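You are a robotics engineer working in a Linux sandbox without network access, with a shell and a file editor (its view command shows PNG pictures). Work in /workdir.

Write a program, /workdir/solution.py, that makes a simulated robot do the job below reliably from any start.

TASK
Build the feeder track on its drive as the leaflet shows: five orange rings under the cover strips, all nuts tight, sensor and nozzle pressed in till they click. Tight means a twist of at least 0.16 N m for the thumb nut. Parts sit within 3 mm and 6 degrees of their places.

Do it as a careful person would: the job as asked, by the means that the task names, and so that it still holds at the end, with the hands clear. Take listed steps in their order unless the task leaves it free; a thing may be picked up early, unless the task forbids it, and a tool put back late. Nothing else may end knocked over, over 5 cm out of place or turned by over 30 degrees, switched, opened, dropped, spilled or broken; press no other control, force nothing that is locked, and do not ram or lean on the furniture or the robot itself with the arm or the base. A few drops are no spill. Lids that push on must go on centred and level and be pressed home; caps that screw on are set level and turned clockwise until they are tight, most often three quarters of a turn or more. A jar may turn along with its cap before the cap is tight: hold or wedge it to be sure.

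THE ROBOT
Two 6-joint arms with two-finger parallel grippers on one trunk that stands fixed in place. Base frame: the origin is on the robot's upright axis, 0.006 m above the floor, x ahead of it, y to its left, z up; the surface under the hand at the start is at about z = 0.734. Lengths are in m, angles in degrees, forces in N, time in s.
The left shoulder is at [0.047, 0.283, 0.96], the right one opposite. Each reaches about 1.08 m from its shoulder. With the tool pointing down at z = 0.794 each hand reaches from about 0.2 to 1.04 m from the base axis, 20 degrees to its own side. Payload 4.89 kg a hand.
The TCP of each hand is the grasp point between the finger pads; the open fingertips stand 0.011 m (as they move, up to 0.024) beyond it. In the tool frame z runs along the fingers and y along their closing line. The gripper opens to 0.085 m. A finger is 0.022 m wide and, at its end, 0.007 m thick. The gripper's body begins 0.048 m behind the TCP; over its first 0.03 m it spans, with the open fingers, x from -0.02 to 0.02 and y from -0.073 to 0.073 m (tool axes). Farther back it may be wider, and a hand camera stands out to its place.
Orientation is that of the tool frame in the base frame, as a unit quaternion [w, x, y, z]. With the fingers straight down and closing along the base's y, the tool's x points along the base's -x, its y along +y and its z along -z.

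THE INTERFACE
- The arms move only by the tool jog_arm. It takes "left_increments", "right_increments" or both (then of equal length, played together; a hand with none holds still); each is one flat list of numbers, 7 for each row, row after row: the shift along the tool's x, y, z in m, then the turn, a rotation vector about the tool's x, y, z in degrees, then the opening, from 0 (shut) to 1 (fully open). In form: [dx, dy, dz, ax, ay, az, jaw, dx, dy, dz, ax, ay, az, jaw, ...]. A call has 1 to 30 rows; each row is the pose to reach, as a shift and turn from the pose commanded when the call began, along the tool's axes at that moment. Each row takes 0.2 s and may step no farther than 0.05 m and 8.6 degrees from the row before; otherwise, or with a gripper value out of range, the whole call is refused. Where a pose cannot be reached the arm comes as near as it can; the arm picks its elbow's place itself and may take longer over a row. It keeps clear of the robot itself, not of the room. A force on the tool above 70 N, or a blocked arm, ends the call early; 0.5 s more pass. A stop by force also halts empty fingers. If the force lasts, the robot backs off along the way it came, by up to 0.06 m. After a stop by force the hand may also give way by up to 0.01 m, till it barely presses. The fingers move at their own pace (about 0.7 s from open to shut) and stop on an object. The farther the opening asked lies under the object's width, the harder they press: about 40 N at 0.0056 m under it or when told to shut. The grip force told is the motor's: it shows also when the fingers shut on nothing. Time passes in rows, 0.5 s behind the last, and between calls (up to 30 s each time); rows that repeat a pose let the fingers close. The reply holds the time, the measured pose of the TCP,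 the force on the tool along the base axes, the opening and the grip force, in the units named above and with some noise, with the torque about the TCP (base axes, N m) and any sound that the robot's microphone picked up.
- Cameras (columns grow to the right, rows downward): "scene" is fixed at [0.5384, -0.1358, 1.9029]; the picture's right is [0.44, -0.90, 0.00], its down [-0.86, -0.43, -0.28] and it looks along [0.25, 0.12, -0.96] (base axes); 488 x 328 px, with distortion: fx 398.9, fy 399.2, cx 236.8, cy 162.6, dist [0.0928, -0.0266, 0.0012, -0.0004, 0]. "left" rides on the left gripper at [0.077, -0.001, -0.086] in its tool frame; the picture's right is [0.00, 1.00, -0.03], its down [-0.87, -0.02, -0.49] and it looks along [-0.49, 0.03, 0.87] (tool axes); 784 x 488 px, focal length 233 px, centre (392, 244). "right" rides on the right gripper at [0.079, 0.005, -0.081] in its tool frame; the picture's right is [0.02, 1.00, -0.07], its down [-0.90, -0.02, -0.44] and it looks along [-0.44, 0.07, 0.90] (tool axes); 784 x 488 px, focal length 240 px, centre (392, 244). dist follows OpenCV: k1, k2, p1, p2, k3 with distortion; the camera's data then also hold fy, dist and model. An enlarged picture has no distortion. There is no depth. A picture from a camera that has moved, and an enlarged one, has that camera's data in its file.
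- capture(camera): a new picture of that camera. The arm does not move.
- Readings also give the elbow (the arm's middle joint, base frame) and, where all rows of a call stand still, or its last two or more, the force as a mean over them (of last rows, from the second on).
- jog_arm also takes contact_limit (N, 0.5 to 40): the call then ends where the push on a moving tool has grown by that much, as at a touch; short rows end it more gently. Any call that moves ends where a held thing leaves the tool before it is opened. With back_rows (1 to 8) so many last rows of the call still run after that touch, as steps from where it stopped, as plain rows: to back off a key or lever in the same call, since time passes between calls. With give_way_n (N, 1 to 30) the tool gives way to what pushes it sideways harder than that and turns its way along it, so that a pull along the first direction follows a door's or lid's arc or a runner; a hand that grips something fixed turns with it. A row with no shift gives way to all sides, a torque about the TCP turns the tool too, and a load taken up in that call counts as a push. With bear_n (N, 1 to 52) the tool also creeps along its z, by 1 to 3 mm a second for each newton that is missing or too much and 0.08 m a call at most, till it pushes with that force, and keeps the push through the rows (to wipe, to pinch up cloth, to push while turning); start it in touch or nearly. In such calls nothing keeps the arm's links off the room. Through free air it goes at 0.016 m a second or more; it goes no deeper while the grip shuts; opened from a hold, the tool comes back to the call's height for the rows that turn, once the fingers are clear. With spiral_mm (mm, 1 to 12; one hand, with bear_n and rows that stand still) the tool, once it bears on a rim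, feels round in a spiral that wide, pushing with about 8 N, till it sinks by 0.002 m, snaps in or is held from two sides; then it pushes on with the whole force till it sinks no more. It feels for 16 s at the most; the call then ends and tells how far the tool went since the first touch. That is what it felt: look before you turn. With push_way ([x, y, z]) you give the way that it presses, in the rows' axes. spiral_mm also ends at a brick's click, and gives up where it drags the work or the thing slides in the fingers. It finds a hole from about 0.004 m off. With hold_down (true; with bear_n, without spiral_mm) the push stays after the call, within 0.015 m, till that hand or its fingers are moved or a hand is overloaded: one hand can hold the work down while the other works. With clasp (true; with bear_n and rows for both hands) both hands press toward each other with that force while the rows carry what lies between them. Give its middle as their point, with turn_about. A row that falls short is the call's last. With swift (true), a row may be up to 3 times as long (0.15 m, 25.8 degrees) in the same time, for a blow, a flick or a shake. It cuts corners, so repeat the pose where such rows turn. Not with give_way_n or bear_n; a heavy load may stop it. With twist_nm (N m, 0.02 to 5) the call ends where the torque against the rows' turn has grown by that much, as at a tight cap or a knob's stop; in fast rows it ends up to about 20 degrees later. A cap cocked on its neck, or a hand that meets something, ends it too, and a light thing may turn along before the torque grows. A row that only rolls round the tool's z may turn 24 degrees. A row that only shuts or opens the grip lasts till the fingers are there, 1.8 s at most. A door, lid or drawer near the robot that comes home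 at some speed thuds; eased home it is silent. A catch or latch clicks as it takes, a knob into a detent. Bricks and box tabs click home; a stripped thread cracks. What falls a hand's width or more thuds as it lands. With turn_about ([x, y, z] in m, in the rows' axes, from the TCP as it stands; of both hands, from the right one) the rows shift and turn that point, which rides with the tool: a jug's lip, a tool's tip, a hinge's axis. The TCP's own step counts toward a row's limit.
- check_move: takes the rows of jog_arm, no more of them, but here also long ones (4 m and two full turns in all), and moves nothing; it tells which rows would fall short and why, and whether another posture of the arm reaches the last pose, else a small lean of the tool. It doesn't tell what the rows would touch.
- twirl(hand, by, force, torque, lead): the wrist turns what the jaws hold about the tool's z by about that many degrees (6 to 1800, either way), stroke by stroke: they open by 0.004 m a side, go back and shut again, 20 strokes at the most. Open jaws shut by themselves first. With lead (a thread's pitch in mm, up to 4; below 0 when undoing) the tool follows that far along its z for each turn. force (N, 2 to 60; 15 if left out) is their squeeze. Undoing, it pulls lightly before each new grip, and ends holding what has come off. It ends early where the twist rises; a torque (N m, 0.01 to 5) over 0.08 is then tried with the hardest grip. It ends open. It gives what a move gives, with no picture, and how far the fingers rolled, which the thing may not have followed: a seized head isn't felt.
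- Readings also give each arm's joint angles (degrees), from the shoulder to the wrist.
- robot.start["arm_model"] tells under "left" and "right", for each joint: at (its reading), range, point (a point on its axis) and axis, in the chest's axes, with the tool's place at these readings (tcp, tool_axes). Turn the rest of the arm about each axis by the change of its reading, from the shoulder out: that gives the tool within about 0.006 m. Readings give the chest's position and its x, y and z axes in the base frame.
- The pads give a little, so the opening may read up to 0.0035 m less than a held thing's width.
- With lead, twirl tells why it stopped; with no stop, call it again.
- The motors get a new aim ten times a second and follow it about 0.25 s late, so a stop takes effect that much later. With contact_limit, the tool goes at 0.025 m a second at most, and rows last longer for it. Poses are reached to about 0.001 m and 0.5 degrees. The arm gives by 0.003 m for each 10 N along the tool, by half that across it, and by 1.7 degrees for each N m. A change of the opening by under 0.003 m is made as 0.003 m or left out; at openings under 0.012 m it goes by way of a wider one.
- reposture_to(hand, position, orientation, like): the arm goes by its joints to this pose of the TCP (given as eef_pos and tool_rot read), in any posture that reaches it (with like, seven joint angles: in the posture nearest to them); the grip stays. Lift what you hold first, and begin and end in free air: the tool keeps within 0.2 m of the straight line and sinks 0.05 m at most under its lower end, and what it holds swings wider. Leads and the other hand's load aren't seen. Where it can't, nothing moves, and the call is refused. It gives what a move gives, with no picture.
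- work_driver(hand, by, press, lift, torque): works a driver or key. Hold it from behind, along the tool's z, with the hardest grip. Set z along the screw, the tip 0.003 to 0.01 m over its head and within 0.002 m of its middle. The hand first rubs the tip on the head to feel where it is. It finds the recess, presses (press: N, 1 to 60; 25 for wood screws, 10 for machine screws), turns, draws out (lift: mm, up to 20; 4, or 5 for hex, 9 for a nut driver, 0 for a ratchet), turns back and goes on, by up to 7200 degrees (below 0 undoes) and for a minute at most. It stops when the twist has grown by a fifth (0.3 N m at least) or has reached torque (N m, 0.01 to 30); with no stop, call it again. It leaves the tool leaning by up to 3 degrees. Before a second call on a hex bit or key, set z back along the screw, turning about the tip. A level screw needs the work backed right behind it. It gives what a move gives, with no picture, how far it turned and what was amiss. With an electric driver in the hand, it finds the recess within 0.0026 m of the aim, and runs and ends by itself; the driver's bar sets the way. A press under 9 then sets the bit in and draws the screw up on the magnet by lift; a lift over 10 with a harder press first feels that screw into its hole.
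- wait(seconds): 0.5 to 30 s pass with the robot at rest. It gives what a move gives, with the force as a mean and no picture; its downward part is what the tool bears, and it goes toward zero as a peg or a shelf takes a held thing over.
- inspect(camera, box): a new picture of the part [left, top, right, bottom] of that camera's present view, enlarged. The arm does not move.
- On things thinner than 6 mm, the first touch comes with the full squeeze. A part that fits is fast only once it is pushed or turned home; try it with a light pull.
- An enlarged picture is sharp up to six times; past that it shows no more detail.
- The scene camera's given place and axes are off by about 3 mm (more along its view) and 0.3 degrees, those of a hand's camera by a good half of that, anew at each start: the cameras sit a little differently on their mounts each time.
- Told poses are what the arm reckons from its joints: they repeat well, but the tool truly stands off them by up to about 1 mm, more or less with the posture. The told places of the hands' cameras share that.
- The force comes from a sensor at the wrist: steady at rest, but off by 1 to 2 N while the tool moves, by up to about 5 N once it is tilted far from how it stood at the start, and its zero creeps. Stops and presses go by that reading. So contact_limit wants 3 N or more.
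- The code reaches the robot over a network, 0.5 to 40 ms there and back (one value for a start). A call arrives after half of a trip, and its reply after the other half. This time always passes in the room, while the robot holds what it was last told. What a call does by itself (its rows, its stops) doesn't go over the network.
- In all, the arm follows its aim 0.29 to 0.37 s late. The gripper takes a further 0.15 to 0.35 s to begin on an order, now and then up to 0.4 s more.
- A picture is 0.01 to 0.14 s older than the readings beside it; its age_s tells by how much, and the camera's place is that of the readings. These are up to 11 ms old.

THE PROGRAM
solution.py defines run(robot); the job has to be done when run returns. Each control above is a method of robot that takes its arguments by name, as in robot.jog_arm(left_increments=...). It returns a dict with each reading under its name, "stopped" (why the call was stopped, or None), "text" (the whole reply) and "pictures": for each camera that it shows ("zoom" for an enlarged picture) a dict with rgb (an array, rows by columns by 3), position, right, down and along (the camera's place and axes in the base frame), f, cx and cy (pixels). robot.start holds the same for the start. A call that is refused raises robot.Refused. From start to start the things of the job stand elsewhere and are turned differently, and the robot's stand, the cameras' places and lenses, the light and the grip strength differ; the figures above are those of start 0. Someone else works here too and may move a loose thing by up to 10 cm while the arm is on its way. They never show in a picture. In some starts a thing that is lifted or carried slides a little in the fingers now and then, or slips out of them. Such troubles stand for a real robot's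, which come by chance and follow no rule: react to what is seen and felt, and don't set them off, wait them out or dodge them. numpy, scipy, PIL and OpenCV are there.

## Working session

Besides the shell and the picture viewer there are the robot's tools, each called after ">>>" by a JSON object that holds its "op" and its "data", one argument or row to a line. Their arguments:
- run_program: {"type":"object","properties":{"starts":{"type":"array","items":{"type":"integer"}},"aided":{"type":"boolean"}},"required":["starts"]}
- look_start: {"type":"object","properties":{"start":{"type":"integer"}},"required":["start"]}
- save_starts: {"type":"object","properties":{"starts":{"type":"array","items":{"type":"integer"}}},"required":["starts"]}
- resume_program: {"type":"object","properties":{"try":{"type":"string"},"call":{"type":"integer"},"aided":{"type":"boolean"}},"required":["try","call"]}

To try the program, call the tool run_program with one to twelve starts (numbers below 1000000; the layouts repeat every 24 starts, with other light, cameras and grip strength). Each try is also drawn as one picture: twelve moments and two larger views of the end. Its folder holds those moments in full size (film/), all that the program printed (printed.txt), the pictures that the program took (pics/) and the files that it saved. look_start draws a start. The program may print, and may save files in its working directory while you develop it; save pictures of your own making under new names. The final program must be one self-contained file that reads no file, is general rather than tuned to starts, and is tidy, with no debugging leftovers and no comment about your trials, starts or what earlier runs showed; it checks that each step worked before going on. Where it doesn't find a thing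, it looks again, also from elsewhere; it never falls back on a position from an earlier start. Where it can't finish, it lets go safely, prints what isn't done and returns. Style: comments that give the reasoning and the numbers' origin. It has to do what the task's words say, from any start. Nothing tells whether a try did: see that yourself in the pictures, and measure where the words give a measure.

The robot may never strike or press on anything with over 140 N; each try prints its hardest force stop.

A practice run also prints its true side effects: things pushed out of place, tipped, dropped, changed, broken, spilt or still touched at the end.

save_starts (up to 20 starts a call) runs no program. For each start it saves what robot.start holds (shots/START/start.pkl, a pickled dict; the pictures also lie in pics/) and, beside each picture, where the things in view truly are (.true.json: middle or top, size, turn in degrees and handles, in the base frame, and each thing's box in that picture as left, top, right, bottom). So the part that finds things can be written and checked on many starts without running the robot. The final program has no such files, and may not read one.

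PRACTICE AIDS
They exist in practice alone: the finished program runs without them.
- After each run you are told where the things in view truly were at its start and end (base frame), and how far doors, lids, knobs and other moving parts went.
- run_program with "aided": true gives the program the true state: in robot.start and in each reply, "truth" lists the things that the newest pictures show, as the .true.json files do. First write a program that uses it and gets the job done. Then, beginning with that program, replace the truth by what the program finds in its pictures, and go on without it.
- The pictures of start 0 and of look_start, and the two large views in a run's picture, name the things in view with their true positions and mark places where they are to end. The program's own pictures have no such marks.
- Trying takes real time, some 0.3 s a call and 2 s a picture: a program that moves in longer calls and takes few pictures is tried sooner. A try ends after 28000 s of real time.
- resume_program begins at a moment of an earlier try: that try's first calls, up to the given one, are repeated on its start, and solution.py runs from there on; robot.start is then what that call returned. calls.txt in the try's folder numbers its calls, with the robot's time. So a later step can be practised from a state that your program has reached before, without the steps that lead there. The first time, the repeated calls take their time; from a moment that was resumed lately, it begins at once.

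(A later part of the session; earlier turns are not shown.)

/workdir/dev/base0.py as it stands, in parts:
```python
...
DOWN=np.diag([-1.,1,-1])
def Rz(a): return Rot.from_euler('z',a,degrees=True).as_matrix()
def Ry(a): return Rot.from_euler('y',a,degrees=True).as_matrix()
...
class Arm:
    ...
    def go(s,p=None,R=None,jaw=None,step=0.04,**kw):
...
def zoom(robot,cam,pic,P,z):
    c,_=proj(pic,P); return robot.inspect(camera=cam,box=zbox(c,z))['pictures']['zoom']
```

```bash
cd /workdir; python3 -c "
import pickle,numpy as np
from scipy.spatial.transform import Rotation as Rot
np.set_printoptions(precision=4,suppress=True,linewidth=200)
for s in (0,3,8):
  d=pickle.load(open(f'shots/{s}/start.pkl','rb'))
  for side in ('left','right'):
    m=d['arm_model'][side]
    T=np.eye(4); P=[];A=[]
    for at,p,a in zip(m['at'],m['point'],m['axis']):
        p=np.array(p);a=np.array(a)
        P.append(T[:3,:3]@p+T[:3,3]);A.append(T[:3,:3]@a)
        R=Rot.from_rotvec(a*np.radians(-at)).as_matrix(); J=np.eye(4);J[:3,:3]=R;J[:3,3]=p-R@p
        T=T@J
    if s==0: print(side);print(np.hstack([P,A]))
    print(T[:3,:3]@m['tcp']+T[:3,3],(T[:3,:3]@np.array(m['tool_axes']).T).ravel(),m['range'])
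"
cat dev/base0.py > solution.py; cat >> solution.py <<'EOF'
def run(robot):
    L=Arm(robot,'left'); R=Arm(robot,'right')
    out=[]
    def shot(A,p,RR,*T):
        A.go(p,RR); robot.wait(seconds=0.5); pic=robot.capture(camera=A.side)['pictures'][A.side]
        for name,P,z in T: out.append((name,A.side,zoom(robot,A.side,pic,P,z)))
    def fingers(A):
        return [('finger',A.p+A.R@np.array([0,y,-0.005]),4) for y in (-0.045,0.045)]
    for A,p in ((L,[0.55,0.45,0.85]),(R,[0.58,-0.45,0.85])):
        A.go(p); shot(A,None,None,*fingers(A))
    D=[0.84,0.03,0.82]
    L.go([0.7,0.2,0.92])
    shot(L,[0.80,0.03,0.90],DOWN,('drive',D,2.2))
    shot(L,[0.87,0.05,0.90],DOWN,('drive',D,2.0))
    shot(L,[0.84,0.10,0.90],Rz(-45)@DOWN,('drive',D,2.0))
    shot(L,[0.82,0.00,0.90],Rz(45)@DOWN,('drive',D,2.0))
    shot(L,[0.84,0.04,0.90],Rz(130)@DOWN,('drive',D,2.0))
    shot(L,[0.74,0.03,0.84],Rz(0)@DOWN,('drive',D,2.0))
    L.go([0.74,0.25,0.86])
    P=[('bed',[0.96,0.258,0.752],1.8),('rail',[0.886,0.256,0.753],1.8),('strip',[0.789,0.252,0.757],2.5)]
    shot(L,[0.94,0.258,0.80],DOWN,*P[:2])
    shot(L,[0.86,0.258,0.80],DOWN,*P)
    shot(L,[0.76,0.258,0.80],DOWN,*P)
    shot(L,[0.86,0.30,0.82],Rz(-60)@DOWN,*P)
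    shot(L,[0.82,0.258,0.81],Rz(-170)@DOWN,*P[1:])
    shot(L,[0.95,0.258,0.81],Rz(-170)@DOWN,*P[:2])
    S=('strip2',[0.649,0.276,0.742],2.5); N=('nut',[0.685,0.121,0.741],6)
    shot(L,[0.66,0.27,0.80],Rz(-170)@DOWN,S)
    shot(L,[0.685,0.20,0.765],Rz(-90)@DOWN,N)
    shot(L,[0.66,0.27,0.80],Rz(-20)@DOWN,S)
    shot(L,[0.685,0.121,0.78],Rz(0)@DOWN,N)
    shot(L,[0.75,0.121,0.80],Rz(0)@DOWN,N)
    shot(L,[0.60,0.121,0.75],Ry(-30)@DOWN,N)
    L.go([0.55,0.45,0.95],DOWN)
    for name,P in (('sensor',[0.79,-0.458,0.741]),('nozzle',[0.628,-0.247,0.741]),('ring',[0.825,-0.362,0.752]),('stop',[0.771,-0.056,0.747]),('air',[0.925,-0.053,0.747])):
        P=np.array(P); T=(name,P,6)
        if name in('stop','air'):
            shot(R,[0.72 if name=='stop' else 0.88,-0.15,0.80],Rz(0)@DOWN,T)
            shot(R,[P[0]-0.02,-0.17,0.79],Rz(90)@DOWN,T)
            shot(R,[P[0]-0.03,-0.12,0.86],Rz(170)@DOWN,T)
        else:
            shot(R,P+[0,0,0.045],DOWN,T)
            shot(R,P+[0.07,0,0.045],DOWN,T)
            shot(R,P+[0,-0.05,0.035],Rz(90)@DOWN,T)
            shot(R,P+[0.02,0,0.045],Rz(150)@DOWN,T)
    pickle.dump((robot.start,out),open('geo0.pkl','wb'))
EOF
```

```text
left
[[ 0.06    0.42    0.      0.      0.     -1.    ]
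 [ 0.06    0.282   0.      0.0001  1.      0.    ]
 [ 0.06    0.282  -0.      0.      0.      0.    ]
 [ 0.0601  0.413   0.425   0.0001  1.     -0.    ]
 [ 0.0602  0.413   0.817  -0.0001 -1.      0.    ]
 [ 0.0602  0.286   0.817   1.     -0.0001 -0.0001]
 [ 0.1601  0.1861  0.817   0.0001  1.      0.0001]]
[0.1601 0.044  0.8169] [-1.     -0.0003 -0.0001  0.0001  0.0001 -1.      0.0003 -1.     -0.0001] [[-170.0, 170.0], [-95.0, 112.0], [0.0, 0.0], [2.0, 164.0], [-66.0, 273.0], [-170.0, 170.0], [-175.0, 175.0]]
right
[[ 0.06   -0.42    0.      0.      0.      1.    ]
 [ 0.06   -0.282   0.     -0.      1.      0.    ]
 [ 0.06   -0.282  -0.      0.      0.      0.    ]
 [ 0.06   -0.413   0.4249 -0.      1.      0.    ]
 [ 0.0599 -0.413   0.817   0.     -1.     -0.    ]
 [ 0.0599 -0.286   0.817  -1.     -0.      0.0001]
 [ 0.1599 -0.186   0.817  -0.0001  1.      0.0001]]
[ 0.1599 -0.0439  0.817 ] [-1.      0.     -0.0001 -0.0001 -0.0001  1.      0.      1.      0.0001] [[-170.0, 170.0], [-95.0, 112.0], [0.0, 0.0], [2.0, 164.0], [-66.0, 273.0], [-170.0, 170.0], [-175.0, 175.0]]
[0.1602 0.044  0.817 ] [-1.     -0.0002  0.     -0.      0.0001 -1.      0.0002 -1.     -0.0001] [[-170.0, 170.0], [-95.0, 112.0], [0.0, 0.0], [2.0, 164.0], [-66.0, 273.0], [-170.0, 170.0], [-175.0, 175.0]]
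[ 0.1599 -0.0439  0.8169] [-1.      0.0001 -0.0001 -0.0001 -0.0001  1.      0.0001  1.      0.0001] [[-170.0, 170.0], [-95.0, 112.0], [0.0, 0.0], [2.0, 164.0], [-66.0, 273.0], [-170.0, 170.0], [-175.0, 175.0]]
[0.16   0.0439 0.8171] [-1.     -0.      0.0001 -0.0001 -0.     -1.     -0.     -1.      0.    ] [[-170.0, 170.0], [-95.0, 112.0], [0.0, 0.0], [2.0, 164.0], [-66.0, 273.0], [-170.0, 170.0], [-175.0, 175.0]]
[ 0.16  -0.044  0.817] [-1.      0.0001  0.0001  0.0001  0.      1.      0.0001  1.     -0.    ] [[-170.0, 170.0], [-95.0, 112.0], [0.0, 0.0], [2.0, 164.0], [-66.0, 273.0], [-170.0, 170.0], [-175.0, 175.0]]
```

>>> {"op": "run_program", "data": {
  "starts": [0],
  "aided": true
}}

```text
start 0: the program ran to its end; ended at 146 s after 168 calls; force stops 0; side effects: none; picture: runs/005_start0/film.png
truly, at the start (base frame, m): track bed middle [0.96, 0.258, 0.752], turned -88.0 degrees; guide rail middle [0.886, 0.256, 0.753], turned -88.0 degrees; cover strip middle [0.789, 0.252, 0.757], turned -88.0 degrees; guide rail middle [0.838, 0.254, 0.753], turned -88.0 degrees; cover strip middle [0.649, 0.276, 0.742], turned -113.0 degrees; stop block middle [0.771, -0.056, 0.747], turned 13.0 degrees; air block middle [0.925, -0.053, 0.747], turned 100.0 degrees; trial ring middle [0.837, -0.163, 0.752], turned -94.0 degrees; trial ring middle [0.834, -0.212, 0.752], turned -94.0 degrees; trial ring middle [0.831, -0.262, 0.752], turned -94.0 degrees; trial ring middle [0.828, -0.312, 0.752], turned -94.0 degrees; trial ring middle [0.825, -0.362, 0.752], turned -94.0 degrees; queue sensor middle [0.79, -0.458, 0.741], turned -179.0 degrees; blast nozzle middle [0.628, -0.247, 0.741], turned -134.0 degrees; thumb nut middle [0.685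, 0.121, 0.741], turned -43.0 degrees; thumb nut middle [0.63, -0.17, 0.741], turned 157.0 degrees
truly, at the end (base frame, m): track bed middle [0.96, 0.258, 0.752], turned -88.0 degrees; guide rail middle [0.886, 0.256, 0.753], turned -88.0 degrees; cover strip middle [0.789, 0.252, 0.757], turned -88.0 degrees; guide rail middle [0.838, 0.254, 0.753], turned -88.0 degrees; cover strip middle [0.649, 0.276, 0.742], turned -113.0 degrees; stop block middle [0.771, -0.056, 0.747], turned 13.0 degrees; air block middle [0.925, -0.053, 0.747], turned 100.0 degrees; trial ring middle [0.837, -0.163, 0.752], turned -94.0 degrees; trial ring middle [0.834, -0.212, 0.752], turned -94.0 degrees; trial ring middle [0.831, -0.262, 0.752], turned -94.0 degrees; trial ring middle [0.828, -0.312, 0.752], turned -94.0 degrees; trial ring middle [0.825, -0.362, 0.752], turned -94.0 degrees; queue sensor middle [0.79, -0.458, 0.741], turned -179.0 degrees; blast nozzle middle [0.628, -0.247, 0.741], turned -134.0 degrees; thumb nut middle [0.685, 0.121, 0.741], turned -43.0 degrees; thumb nut middle [0.63, -0.17, 0.741], turned 157.0 degrees
90.1, -18.1] None []
left goal [0.685 0.121 0.78 ] at [0.6854, 0.1215, 0.7801] [14.4, 41.6, 0.0, 89.1, 130.9, 90.0, 14.3] None []
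left goal [0.75  0.121 0.8  ] at [0.7496, 0.1204, 0.8002] [13.2, 46.5, 0.0, 75.9, 122.6, 90.0, 13.1] None []
left goal [0.6   0.121 0.75 ] at [0.5996, 0.1202, 0.7508] [20.5, 40.7, 0.0, 119.6, 188.6, 100.1, 17.7] None []
left goal [0.55 0.45 0.95] at [0.5492, 0.449, 0.9504] [-19.3, 3.9, 0.0, 115.4, 119.5, 89.9, -19.4] None []
right goal [ 0.79  -0.458  0.786] at [0.79, -0.4575, 0.7858] [-13.5, 45.3, 0.0, 80.7, 125.8, 90.0, -13.5] None []
right goal [ 0.86  -0.458  0.786] at [0.8597, -0.4579, 0.7856] [-12.3, 53.9, 0.0, 63.9, 117.6, 90.0, -12.3] None []
right goal [ 0.79  -0.508  0.776] at [0.7904, -0.5076, 0.7757] [-17.4, 46.6, 0.0, 80.1, 126.6, 89.7, -107.6] None []
right goal [ 0.81  -0.458  0.786] at [0.8098, -0.458, 0.786] [-13.2, 47.5, 0.0, 76.5, 124.1, 90.1, -163.1] None []
right goal [ 0.628 -0.247  0.786] at [0.6275, -0.2465, 0.786] [4.0, 31.2, 0.0, 107.7, 139.0, 90.0, 4.2] None []
right goal [ 0.698 -0.247  0.786] at [0.6977, -0.2469, 0.7858] [3.5, 37.9, 0.0, 95.1, 132.8, 90.0, 3.6] None []
right goal [ 0.628 -0.297  0.776] at [0.6283, -0.297, 0.776] [-1.2, 31.2, 0.0, 110.1, 141.3, 89.8, -91.2] None []
right goal [ 0.648 -0.247  0.786] at [0.6481, -0.2466, 0.786] [3.8, 33.1, 0.0, 104.2, 137.4, 90.0, -146.2] None []
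right goal [ 0.825 -0.362  0.797] at [0.8249, -0.3624, 0.7972] [-5.8, 48.7, 0.0, 72.3, 120.9, 89.9, -5.7] None []
right goal [ 0.895 -0.362  0.797] at [0.8949, -0.3614, 0.7973] [-5.2, 58.2, 0.0, 53.4, 111.6, 90.0, -5.2] None []
right goal [ 0.825 -0.412  0.787] at [0.8249, -0.4126, 0.7868] [-9.5, 49.1, 0.0, 73.1, 122.3, 89.9, -99.6] None []
right goal [ 0.845 -0.362  0.797] at [0.8447, -0.3615, 0.7975] [-5.5, 51.2, 0.0, 67.2, 118.3, 90.2, -155.4] None []
right goal [ 0.72 -0.15  0.8 ] at [0.72, -0.1497, 0.8] [11.5, 42.2, 0.0, 84.2, 126.4, 90.2, 11.6] None []
right goal [ 0.751 -0.17   0.79 ] at [0.7509, -0.1695, 0.7899] [9.4, 45.4, 0.0, 79.8, 125.1, 90.0, -80.6] None []
right goal [ 0.741 -0.12   0.86 ] at [0.7409, -0.1203, 0.86] [13.3, 41.4, 0.0, 75.3, 116.9, 89.8, -156.7] None []
right goal [ 0.88 -0.15  0.8 ] at [0.88, -0.1497, 0.7996] [9.3, 62.8, 0.0, 43.8, 106.4, 89.9, 9.2] None []
right goal [ 0.905 -0.17   0.79 ] at [0.9048, -0.1702, 0.7899] [7.7, 66.8, 0.0, 37.2, 104.0, 89.9, -82.3] None []
right goal [ 0.895 -0.12   0.86 ] at [0.895, -0.1193, 0.8603] [11.1, 65.3, 0.0, 29.9, 95.4, 90.0, -158.7] None []
```

```bash
cd /workdir; ls runs/005_start0; python3 -c "
import pickle,numpy as np
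from PIL import Image,ImageDraw
st,out=pickle.load(open('runs/005_start0/geo0.pkl','rb'))
print([(i,o[0]) for i,o in enumerate(out)])
def M(idx,cols,f,sc=1):
    ims=[np.array(Image.fromarray(out[i][2]['rgb']).resize((int(784*sc),int(488*sc)),Image.LANCZOS)) for i in idx]
    Image.fromarray(np.vstack([np.hstack(ims[i:i+cols]) for i in range(0,len(ims),cols)])).save(f)
M([0,3,5,6,10,16],2,'/tmp/a.png')
"
```

```text
calls.txt
film
film.png
geo0.pkl
pics
printed.txt
solution.py
[(0, 'finger'), (1, 'finger'), (2, 'finger'), (3, 'finger'), (4, 'drive'), (5, 'drive'), (6, 'drive'), (7, 'drive'), (8, 'drive'), (9, 'drive'), (10, 'bed'), (11, 'rail'), (12, 'bed'), (13, 'rail'), (14, 'strip'), (15, 'bed'), (16, 'rail'), (17, 'strip'), (18, 'bed'), (19, 'rail'), (20, 'strip'), (21, 'rail'), (22, 'strip'), (23, 'bed'), (24, 'rail'), (25, 'strip2'), (26, 'nut'), (27, 'strip2'), (28, 'nut'), (29, 'nut'), (30, 'nut'), (31, 'sensor'), (32, 'sensor'), (33, 'sensor'), (34, 'sensor'), (35, 'nozzle'), (36, 'nozzle'), (37, 'nozzle'), (38, 'nozzle'), (39, 'ring'), (40, 'ring'), (41, 'ring'), (42, 'ring'), (43, 'stop'), (44, 'stop'), (45, 'stop'), (46, 'air'), (47, 'air'), (48, 'air')]
```

View /tmp/a.png

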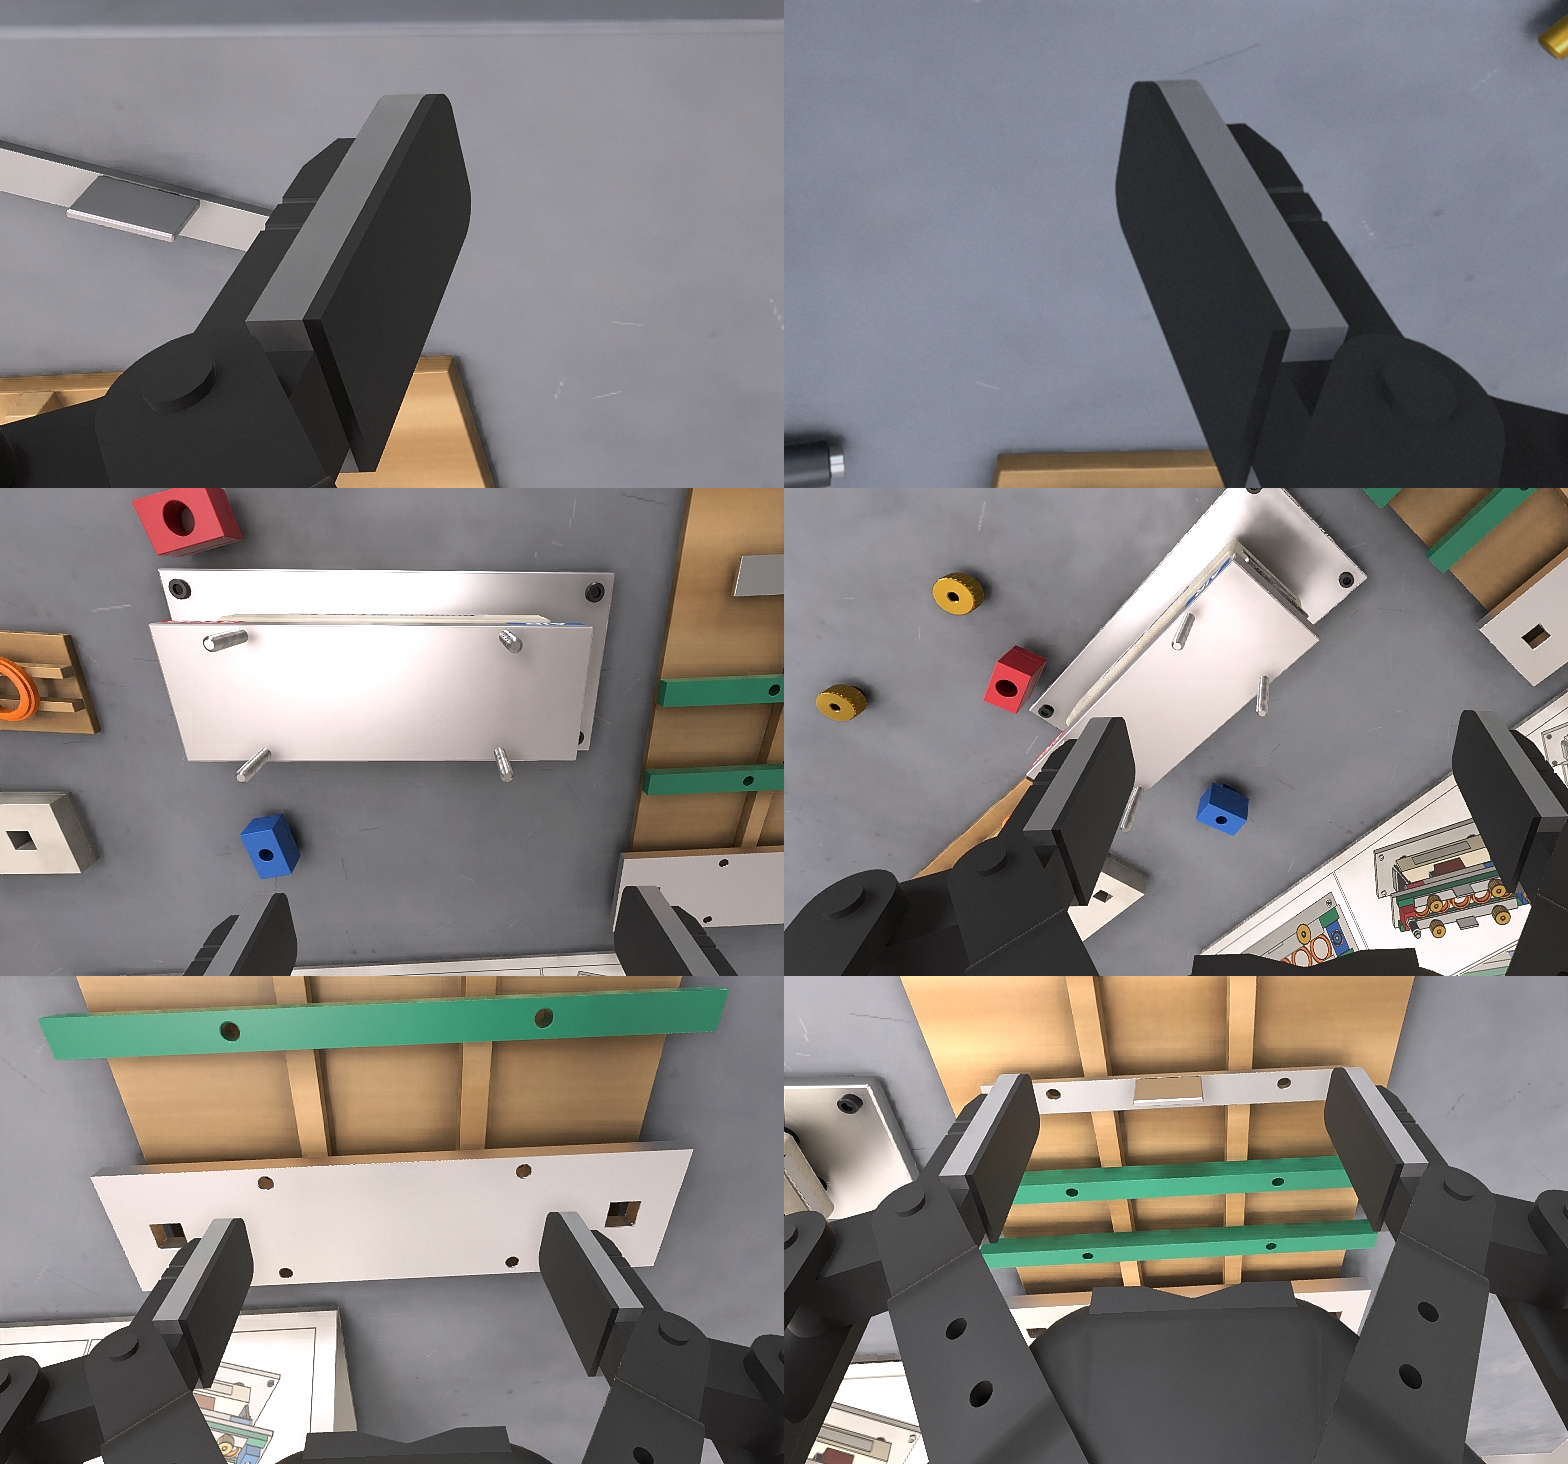

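```bash
cd /workdir; python3 -c "
import pickle,numpy as np
from PIL import Image,ImageDraw
st,out=pickle.load(open('runs/005_start0/geo0.pkl','rb'))
a=[out[i][2]['rgb'][94:394] for i in (25,22)]
b=[out[i][2]['rgb'][74:414,196:588] for i in (30,41,44,47)]
Image.fromarray(np.vstack([np.hstack(a),np.hstack(b)])).save('/tmp/a.png')
"
```

```text
(no output)
```

View /tmp/a.png

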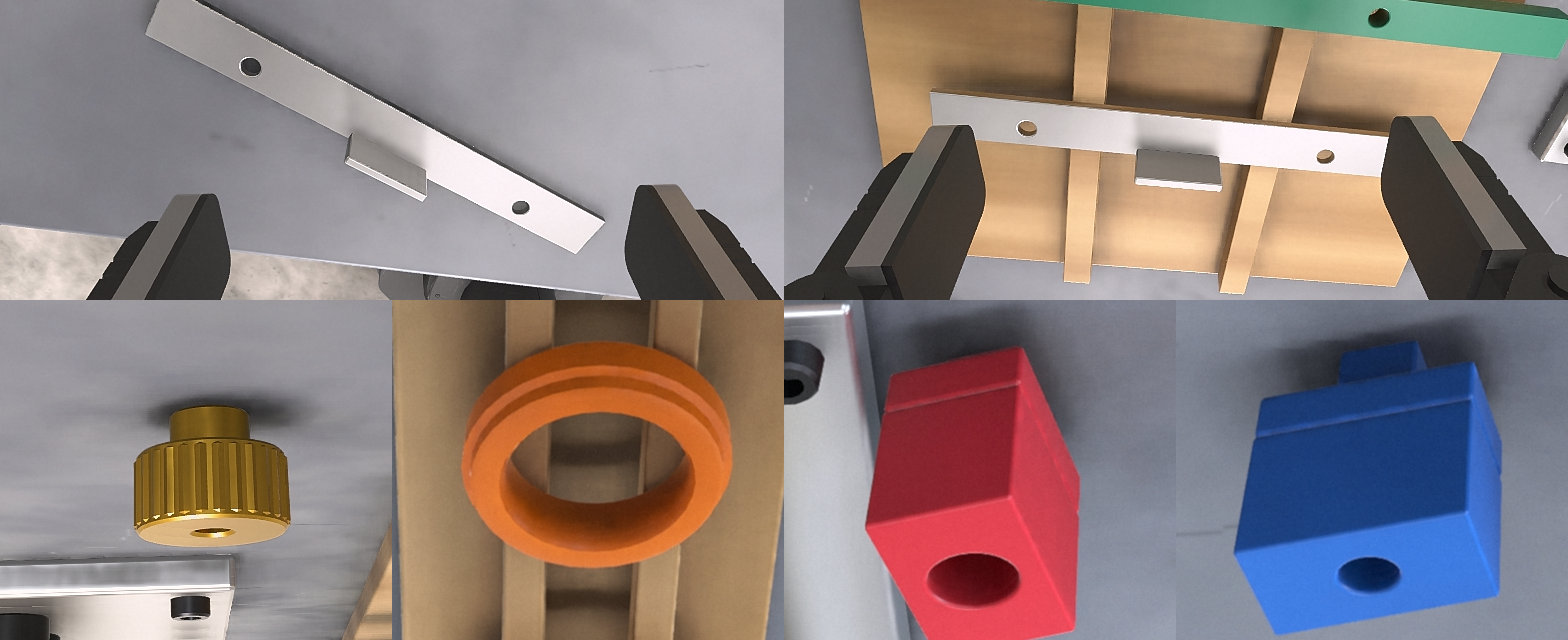

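```bash
mkdir -p /workdir/src; cd /workdir; cat > src/10_geometry.py <<'EOF'
import itertools

import cv2
import numpy as np
from scipy import ndimage
from scipy.spatial.transform import Rotation

MM = 0.001
X, Y, Z = np.eye(3)


# ----------------------------------------------------------------------------------------------
# Poses: 4 x 4 matrices; lengths in m, angles in degrees
# ----------------------------------------------------------------------------------------------

def pose(rotation=np.eye(3), place=(0, 0, 0)):
    T = np.eye(4)
    T[:3, :3], T[:3, 3] = rotation, place
    return T


def shift(*place):
    return pose(place=np.ravel(place))


def turn(axis, degrees):
    x, y, z = axis
    K = np.array([[0, -z, y], [z, 0, -x], [-y, x, 0]])
    a = np.radians(degrees)
    return pose(np.eye(3) + np.sin(a) * K + (1 - np.cos(a)) * K @ K)


def inverse(T):
    return pose(T[:3, :3].T, -T[:3, :3].T @ T[:3, 3])


def apply(T, points):
    return np.asarray(points) @ T[:3, :3].T + T[:3, 3]


def unit(v):
    return v / np.maximum(np.linalg.norm(v, axis=-1, keepdims=True), 1e-12)


def angle(a, b):
    return float(np.degrees(np.arccos(np.clip(unit(a) @ unit(b), -1, 1))))


def heading(v):
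    return float(np.degrees(np.arctan2(v[1], v[0])))


def wrap(degrees):
    return (degrees + 180) % 360 - 180


def rotation_vector(T):
    return Rotation.from_matrix(T[:3, :3]).as_rotvec(degrees=True)


def rotation_by(vector):
    size = np.linalg.norm(vector)
    return turn(unit(np.asarray(vector, float)), size)


def apart(A, B):
    """Distance and angle between two poses."""
    cosine = (np.trace(A[:3, :3].T @ B[:3, :3]) - 1) / 2
    return np.linalg.norm(A[:3, 3] - B[:3, 3]), np.degrees(np.arccos(np.clip(cosine, -1, 1)))


def between(A, B, share):
    T = A @ rotation_by(share * rotation_vector(inverse(A) @ B))
    T[:3, 3] = A[:3, 3] + share * (B[:3, 3] - A[:3, 3])
    return T


def swing(a, b):
    """The shortest turn that takes direction a to direction b."""
    axis = np.cross(a, b)
    if np.linalg.norm(axis) < 1e-9:
        axis = np.cross(a, X if abs(a[0]) < 0.9 else Y)
    return turn(unit(axis), angle(a, b))


def about(point, rotation):
    return shift(point) @ rotation @ shift(-np.asarray(point))


def raised(T, height):
    return shift(0, 0, height) @ T
EOF
cat > src/20_shapes.py <<'EOF'


# ----------------------------------------------------------------------------------------------
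# Shapes: stacks of prisms and cylinders along z, and the edges that a camera sees of them
# ----------------------------------------------------------------------------------------------

class Prism:
    """A convex outline (anticlockwise) drawn out from z0 to z1."""

    def __init__(self, outline, z0, z1, is_round=False):
        self.outline, self.z0, self.z1, self.is_round = np.array(outline, float), z0, z1, is_round
        self.sides = np.roll(self.outline, -1, 0) - self.outline
        self.normals = unit(np.c_[self.sides[:, 1], -self.sides[:, 0]])
        self.middle = self.outline.mean(0)
        self.corners = np.array([[x, y, z] for z in (z0, z1) for x, y in self.outline])
        self.planes = np.vstack([np.c_[self.normals, np.zeros(len(self.normals))], Z, -Z])
        self.offsets = np.r_[(self.normals * self.outline).sum(1), z1, -z0]
        counts = [1 if is_round else self.samples(np.linalg.norm(s)) for s in self.sides]
        self.side_of = np.repeat(np.arange(len(counts)), counts)
        share = np.concatenate([self.spread(n) for n in counts])
        self.rim = self.outline[self.side_of] + share[:, None] * self.sides[self.side_of]

    @staticmethod
    def samples(length):
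        return int(np.clip(length / (2.1 * MM), 3, 32))

    @staticmethod
    def spread(count):
        return 0.04 + 0.92 * (np.arange(count) + 0.5) / count

    def edges(self, eye):
        """Points on all edges, their directions, and how many of their two faces the eye sees."""
        facing = self.planes @ eye > self.offsets
        along = np.c_[unit(self.sides)[self.side_of], np.zeros(len(self.rim))]
        points = [np.c_[self.rim, np.full(len(self.rim), z)] for z in (self.z1, self.z0)]
        directions = [along, along]
        faces = [facing[self.side_of].astype(int) + cap for cap in facing[-2:]]
        if self.is_round:
            radius = np.linalg.norm(self.rim[0] - self.middle)
            to_eye = eye[:2] - self.middle
            cosine = radius / max(np.linalg.norm(to_eye), 1e-9)
            a = np.arctan2(to_eye[1], to_eye[0]) + np.arccos(min(cosine, 1)) * np.array([-1, 1])
            posts, seen = self.middle + radius * np.c_[np.cos(a), np.sin(a)], [cosine < 1] * 2
        else:
            posts, seen = self.outline, facing[:-2].astype(int) + np.roll(facing[:-2], 1)
        zs = self.z0 + (self.z1 - self.z0) * self.spread(self.samples(self.z1 - self.z0))
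        points.append(np.c_[np.repeat(posts, len(zs), 0), np.tile(zs, len(posts))])
        directions.append(np.tile(Z, (len(points[-1]), 1)))
        faces.append(np.repeat(seen, len(zs)))
        return np.vstack(points), np.vstack(directions), np.concatenate(faces)

    def depth(self, points):
        """How far points lie outside (below 0: inside)."""
        return (points @ self.planes.T - self.offsets).max(-1)

    def hides(self, points, eye, skin=0.15 * MM):
        room = self.offsets - skin - points @ self.planes.T
        rate = (eye - points) @ self.planes.T
        cut = room / np.where(np.abs(rate) < 1e-12, 1e-12, rate)
        enters = np.where(rate < 0, cut, 0).max(1)
        leaves = np.where(rate >= 0, cut, 1).min(1)
        return np.maximum(enters, 0) < np.minimum(leaves, 1)


def box(length, width, z0, z1, x=0.0, y=0.0):
    corners = np.array([[-1, -1], [1, -1], [1, 1], [-1, 1]]) * [length / 2, width / 2]
    return Prism(corners + [x, y], z0, z1)


def polygon(count, across, z0, z1, x=0.0, y=0.0):
    a = np.arange(count) * 2 * np.pi / count
    radius = across / 2 / np.cos(np.pi / count)
    return Prism(radius * np.c_[np.cos(a), np.sin(a)] + [x, y], z0, z1, count > 6)


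def disc(diameter, z0, z1, x=0.0, y=0.0):
    return polygon(20 if diameter < 9 * MM else 40, diameter, z0, z1, x, y)


class Shape:
    def __init__(self, solids, holes=()):
        self.solids, self.holes = list(solids), list(holes)
        self.corners = np.vstack([s.corners for s in self.solids])
        self.low, self.high = self.corners.min(0), self.corners.max(0)
        self.middle = (self.low + self.high) / 2

    def edges(self, eye):
        """The edge points in plain sight of the eye, and their directions (shape's frame)."""
        points, directions = [], []
        for solid in self.solids:
            p, d, faces = solid.edges(eye)
            seen = faces > 0
            for other in self.solids:
                if other is not solid and seen.any():
                    seen[seen] = ~other.hides(p[seen], eye)
            points.append(p[seen])
            directions.append(d[seen])
        for hole in self.holes:
            p, d, _ = hole.edges(eye)
            n = len(hole.rim)
            mouth = slice(0, n) if eye[2] > hole.z1 else slice(n, 2 * n)
            p, d = p[mouth], d[mouth]
            seen = np.full(n, abs(unit(eye - p[0])[2]) > 0.25)
            for solid in self.solids:
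                seen &= ~solid.hides(p, eye)
            points.append(p[seen])
            directions.append(d[seen])
        return np.vstack(points), np.vstack(directions)
EOF
cat > src/30_vision.py <<'EOF'


# ----------------------------------------------------------------------------------------------
# The gripper's shape, and pictures
# ----------------------------------------------------------------------------------------------

FULL_OPENING = 0.085


def fingertip(opening):
    """How far the tips stand beyond the TCP: they swing on a 57 mm link, 11 mm out when open."""
    return 0.011 + np.sqrt(0.0571 ** 2 - (opening / 2 - 0.0054) ** 2) - 0.0434


def gripper_pieces(opening):
    """Convex pieces of the hand as (half width along x, outline in y and z of the tool)."""
    y, z = opening / 2, fingertip(opening)
    finger = [
        (0.011, [(y, z), (y, z - 0.038), (y + 0.0075, z - 0.038), (y + 0.0075, z)]),
        (0.008, [(y + 0.007, z - 0.004), (y + 0.007, z - 0.040), (y + 0.015, z - 0.040),
                 (y + 0.015, z - 0.013), (y + 0.012, z - 0.004)]),
        (0.020, [(y + 0.001, z - 0.041), (0.006, -0.076), (0.022, -0.082), (y + 0.018, z - 0.049),
                 (y + 0.015, z - 0.039), (y + 0.007, z - 0.036)]),
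        (0.014, [(y + 0.010, z - 0.040), (0.030, -0.090), (y + 0.031, z - 0.100),
                 (y + 0.032, z - 0.050)])]
    mirrored = [(half, [(-a, b) for a, b in outline[::-1]]) for half, outline in finger]
    palm = [(0.020, [(-0.020, -0.067), (-0.040, -0.085), (0.040, -0.085), (0.020, -0.067)]),
            (0.038, [(-0.024, -0.074), (-0.043, -0.150), (0.043, -0.150), (0.024, -0.074)])]
    return finger + mirrored + palm


class View:
    """A picture with its camera's pose and, for a hand camera, the tool's pose and opening."""

    def __init__(self, picture, camera, tool=None, opening=None):
        self.rgb = np.ascontiguousarray(picture["rgb"][..., :3], np.uint8)
        self.f, self.centre = picture["f"], np.array([picture["cx"], picture["cy"]]) - 0.5
        self.size = np.array(self.rgb.shape[1::-1])
        self.camera, self.tool, self.opening = camera, tool, opening
        # The root evens out contrast between the dark and the bright parts of a picture.
        self.tone = cv2.GaussianBlur(np.sqrt(self.rgb.astype(np.float32) + 10) * 22, (0, 0), 0.8)
        self.hidden = np.zeros(self.rgb.shape[:2], np.uint8)
        if tool is not None:
            for half, outline in gripper_pieces(opening):
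                corners = [(x, y, max(z, -0.085)) for x in (-half, half) for y, z in outline]
                self.paint(self.hidden, apply(tool, corners))
            self.hidden = self.grown(self.hidden, 1.2 * MM * self.f / 0.11 + 1)

    @property
    def eye(self):
        return self.camera[:3, 3]

    @staticmethod
    def grown(mask, pixels):
        size = 2 * int(round(pixels)) + 1
        return cv2.dilate(mask, cv2.getStructuringElement(cv2.MORPH_ELLIPSE, (size, size)))

    def project(self, points):
        local = (points - self.eye) @ self.camera[:3, :3]
        return self.f * local[..., :2] / np.maximum(local[..., 2:], 0.005) + self.centre

    def rays(self, pixels):
        flat = (np.asarray(pixels, float) - self.centre) / self.f
        return unit(flat @ self.camera[:3, :2].T + self.camera[:3, 2])

    def at_height(self, pixels, z):
        rays = self.rays(pixels)
        return self.eye + rays * (z - self.eye[2]) / np.minimum(rays[..., 2:], -1e-3)

    def pixel_size(self, point):
        return max((point - self.eye) @ self.camera[:3, 2], 0.01) / self.f

    def paint(self, mask, corners):
        hull = cv2.convexHull(np.round(8 * self.project(corners)).astype(np.int32))
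        cv2.fillConvexPoly(mask, hull, 1, shift=3)

    def silhouette(self, shape, T):
        mask = np.zeros_like(self.hidden)
        for solid in shape.solids:
            self.paint(mask, apply(T, solid.corners))
        return mask

    def shows(self, pixels, border=3):
        inside = ((pixels >= border) & (pixels <= self.size - 1 - border)).all(-1)
        at = np.clip(np.round(pixels).astype(int), 0, self.size - 1)
        return inside & (self.hidden[at[..., 1], at[..., 0]] == 0)

    @staticmethod
    def read(image, pixels):
        pixels = pixels.astype(np.float32)
        return cv2.remap(image, pixels[..., 0], pixels[..., 1], cv2.INTER_LINEAR,
                         borderMode=cv2.BORDER_REPLICATE)

    def contrast(self, pixels, normals, reach):
        """Strength of the colour step across each edge point, for offsets -reach .. reach."""
        steps = np.arange(-reach - 1, reach + 2)
        line = pixels[:, None] + steps[None, :, None] * normals[:, None]
        aside = 1.5 * normals[:, None, ::-1] * [1, -1]
        left, middle, right = (self.read(self.tone, line + k * aside) for k in (-1, 0, 1))
        mean = (left + middle + right) / 3
        across = np.linalg.norm(mean[:, 2:] - mean[:, :-2], axis=-1) / 2
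        along = np.linalg.norm(right - left, axis=-1)[:, 1:-1] / 3
        return np.maximum(across - along, 0) * self.shows(line[:, 1:-1], 1)


# ----------------------------------------------------------------------------------------------
# Fitting a shape's edges to pictures
# ----------------------------------------------------------------------------------------------

FAINT_EDGE = 2.5    # grey levels a pixel: just above the grain
CLEAR_EDGE = 8.0


def edges_in(view, shape, T, blockers=()):
    """Edge points of a posed shape that a view shows: base frame, pixels and pixel normals."""
    points, directions = shape.edges(apply(inverse(T), view.eye))
    points, directions = apply(T, points), directions @ T[:3, :3].T
    pixels = view.project(points)
    along = view.project(points + 1e-5 * directions) - pixels
    seen = view.shows(pixels)
    seen &= np.abs((unit(points - view.eye) * directions).sum(1)) < 0.97
    for other, place in blockers:
        back = inverse(place)
        for solid in other.solids:
            seen &= ~solid.hides(apply(back, points), apply(back, view.eye), -0.3 * MM)
    return points[seen], pixels[seen], unit(along[seen, ::-1] * [1, -1])


def nearest_steps(view, pixels, normals, reach):
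    """For each edge point the offset to the likeliest colour step, and how clear that is (0..1)."""
    n = int(np.ceil(reach)) + 1
    strength = view.contrast(pixels, normals, n)
    before, here, after = strength[:, :-2], strength[:, 1:-1], strength[:, 2:]
    offsets = np.arange(-n + 1, n)
    peaks = (here >= before) & (here > after) & (here > FAINT_EDGE) & (before > 0) & (after > 0)
    merit = peaks * np.sqrt(here) * np.exp(-(offsets / reach) ** 2)
    rows, best = np.arange(len(pixels)), merit.argmax(1)
    a, b, c = before[rows, best], here[rows, best], after[rows, best]
    offset = offsets[best] + 0.5 * (a - c) / np.minimum(a - 2 * b + c, -1e-6) * peaks[rows, best]
    return offset, peaks[rows, best] * np.minimum(b / CLEAR_EDGE, 1)
EOF
cat > dev/lib.py <<'EOF'
import glob,pickle,json,sys,os,time
for f in sorted(glob.glob('/workdir/src/*.py')): exec(compile(open(f).read(),f,'exec'))
np.set_printoptions(precision=4,suppress=True,linewidth=200)
from PIL import Image
def campose(p):
    R=np.array([p['right'],p['down'],p['along']]).T; u,_,v=np.linalg.svd(R); return pose(u@v,p['position'])
def toolpose(d,side):
    q=d[side+'_tool_rot']; return pose(Rotation.from_quat([*q[1:],q[0]]).as_matrix(),d[side+'_eef_pos'])
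def grid(ims,cols,f='/tmp/a.png'):
    h=max(i.shape[0] for i in ims); w=max(i.shape[1] for i in ims)
    M=np.zeros((h*((len(ims)+cols-1)//cols),w*cols,3),np.uint8)
    for k,i in enumerate(ims): M[h*(k//cols):h*(k//cols)+i.shape[0],w*(k%cols):w*(k%cols)+i.shape[1]]=i
    Image.fromarray(M).save(f)
def dots(im,px,col=(255,0,255),r=1):
    for u in px: cv2.circle(im,(int(round(u[0]*16)),int(round(u[1]*16))),int(r*16),col,-1,cv2.LINE_AA,4)
    return im
def truth_of(s):
    seen={}
    for c in ['scene','left','right']:
        for t in json.load(open(f'/workdir/shots/{s}/pics/000_{c}.true.json'))['things']:
            seen[(t['name'],tuple(t['centre']))]=t
    return [seen[k] for k in sorted(seen)]
EOF
cat > dev/fingers.py <<'EOF'
exec(open('/workdir/dev/lib.py').read())
def pad_edges(g):
    a,b,L,r,w,hw=g; tip=0.011
    P=[];D=[]
    def seg(p,q,n):
        p=np.array(p);q=np.array(q)
        for t in np.linspace(0,1,n): P.append(p+t*(q-p));D.append(unit(q-p))
    for s in (-1,1):
        seg((hw,s*(w+a),tip-0.035),(hw,s*(w+a),tip-0.005),20)
        seg((hw,s*(w+b),tip-0.035),(hw,s*(w+b),tip-0.012),20)
        seg((hw,s*(w+0.002),tip-L),(hw,s*(w+0.006),tip-L),12)
        seg((hw-r*0.18,s*(w+0.001),tip-r*0.43),(hw-r*0.18,s*(w+0.006),tip-r*0.43),12)
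        seg((-0.006,s*w,tip),(0.006,s*w,tip),20)
        seg((-hw,s*w,tip-0.035),(-hw,s*w,tip-0.006),20)
    return np.array(P),np.array(D)
def fit(sets,g,freeg):
    xs=[np.zeros(6) for _ in sets]
    for reach in (3,3,2,2,1,1,0.6,0.4,0.4,0.3,0.3):
        J=[];R=[]
        N=6*len(sets)+len(g)
        H=np.zeros((N,N));B=np.zeros(N);res=[]
        for k,(views,M) in enumerate(sets):
            for v in views:
                def pr(x,g):
                    v.camera=M@shift(x[:3]*MM)@rotation_by(x[3:]); P,D=pad_edges(g); return v.project(P),v.project(P+1e-5*D)
                u,u2=pr(xs[k],g); n=unit((u2-u)[:,::-1]*[1,-1])
                rp=max(reach*MM*v.f/0.11,1.5)
                o,w=nearest_steps(v,u,n,rp); w=w/(1+(o/(0.4*rp))**2)**2
                J=np.zeros((len(u),N))
                for i in range(6): J[:,6*k+i]=((pr(xs[k]+1e-3*np.eye(6)[i],g)[0]-u)*n).sum(1)/1e-3
                for i in freeg: J[:,6*len(sets)+i]=((pr(xs[k],g+1e-6*np.eye(len(g))[i])[0]-u)*n).sum(1)/1e-3
                H+=J.T@(J*w[:,None])/2**2;B+=J.T@(o*w)/2**2;res.append((o,w))
        pw=np.r_[np.tile([1/4,1/4,1/4,25,25,25],len(sets)),np.ones(len(g))]
        d=np.linalg.solve(H+np.diag(pw),B-pw*np.r_[np.concatenate(xs),np.zeros(len(g))])
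        xs=[x+d[6*k:6*k+6] for k,x in enumerate(xs)]; g=g+d[-len(g):]*MM
    return np.array(xs),g,res
if __name__=='__main__':
    st,out=pickle.load(open('/workdir/runs/005_start0/geo0.pkl','rb'))
    sets=[]
    for side,idx in (('left',(0,1)),('right',(2,3))):
        M=inverse(toolpose(st,side))@campose(st['pictures'][side])
        sets.append(([View(out[i][2],M) for i in idx],M))
    g=np.array([1.2,7.3,37.5,2.5,42.55,11])*MM
    xs,g,res=fit(sets,g,[0,1,2,3])
    print(xs,g/MM)
    for o,w in res: print([round(float(np.median(o[a:b][w[a:b]>0])),1) for a,b in zip(np.cumsum([0]+[20,20,12,12,20,20]*2),np.cumsum([20,20,12,12,20,20]*2)) if w[a:b].sum()>0])
    grid([dots(v.rgb.copy(),v.project(pad_edges(g)[0]))[:,200:592] for vs,_ in sets for v in vs],4)
    s1=[([View(st['pictures'][side],M)],M) for side,(_,M) in zip(('left','right'),sets)]
    print(fit(s1,g,[])[0])
    s1=[]
    for s in sorted(map(int,os.listdir('/workdir/shots'))):
        d=pickle.load(open(f'/workdir/shots/{s}/start.pkl','rb'))
        for side in ('left','right'):
            M=inverse(toolpose(d,side))@campose(d['pictures'][side])
            x=fit([([View(d['pictures'][side],M)],M)],g,[])[0][0]
            s1.append(np.r_[x,(M@shift(x[:3]*MM)@rotation_by(x[3:])@inverse(M))[:3,3]/MM])
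    s1=np.array(s1);print(s1[:10]);print(s1.mean(0),np.median(s1,0),s1.std(0),np.abs(s1).max(0),sep='\n')
EOF
python3 dev/fingers.py
```

```text
[[-1.3637  1.0653  0.4245  0.0023 -0.0533 -0.0005]
 [-0.6304  1.501   0.9298 -0.0703 -0.0029  0.1305]] [ 1.4914  6.5275 37.4679  5.0754 42.55   11.    ]
[0.3, -0.1, 0.0, -0.0, -0.1, -0.0]
[-0.2, 0.1, 0.1, -0.3, 0.1, -0.0]
[-0.2, 0.1, 0.1, -0.3, 0.1, 0.0]
[0.2, -0.1, 0.1, 0.2, -0.1, -0.1]
[[-1.3829  1.0472  0.5046 -0.0146 -0.0303  0.    ]
 [-0.7789  1.5872  1.1822 -0.0212  0.0295  0.0959]]
[[-1.3829  1.0472  0.5046 -0.0146 -0.0303  0.     -1.1801 -1.4457 -0.0442]
 [-0.7789  1.5872  1.1822 -0.0212  0.0295  0.0959 -1.9711 -0.7275  0.4057]
 [ 0.7462  2.4539  3.3874  0.0061  0.0348  0.0216 -3.6116  0.5604  2.1792]
 [ 1.4609  1.4651  1.2466 -0.0291 -0.0437 -0.1461 -1.9151  1.3908  0.6309]
 [-0.4661  2.2895 -0.302  -0.0102 -0.0157 -0.0116 -2.0152 -0.6778 -1.0699]
 [-0.3004  1.7636  0.4064 -0.006  -0.02   -0.0113 -1.7392 -0.5145 -0.3621]
 [-0.633   0.5503 -0.0127  0.0048  0.0048  0.0213 -0.5376 -0.5773 -0.2713]
 [ 1.3212  0.8689  1.0691 -0.0023  0.038   0.0123 -1.1702  1.4279  0.6404]
 [-0.1293  0.1707  2.7905  0.0267 -0.0243 -0.0305 -1.1646 -0.1687  2.5617]
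 [-0.1962  2.0063 -3.744  -0.0645 -0.0007 -0.0076 -0.3673 -0.3447 -4.3259]]
[-0.0181  1.1709  0.2039 -0.0079 -0.0022 -0.0074 -1.1462 -0.0072 -0.3202]
[-0.1402  1.0901 -0.0861 -0.0063 -0.0019 -0.0088 -1.1118 -0.1035 -0.4505]
[0.8295 1.2024 1.9329 0.0237 0.03   0.0544 1.398  0.8758 1.8273]
[1.6675 3.6348 4.6566 0.0645 0.0898 0.1716 4.157  1.7067 4.3259]
```

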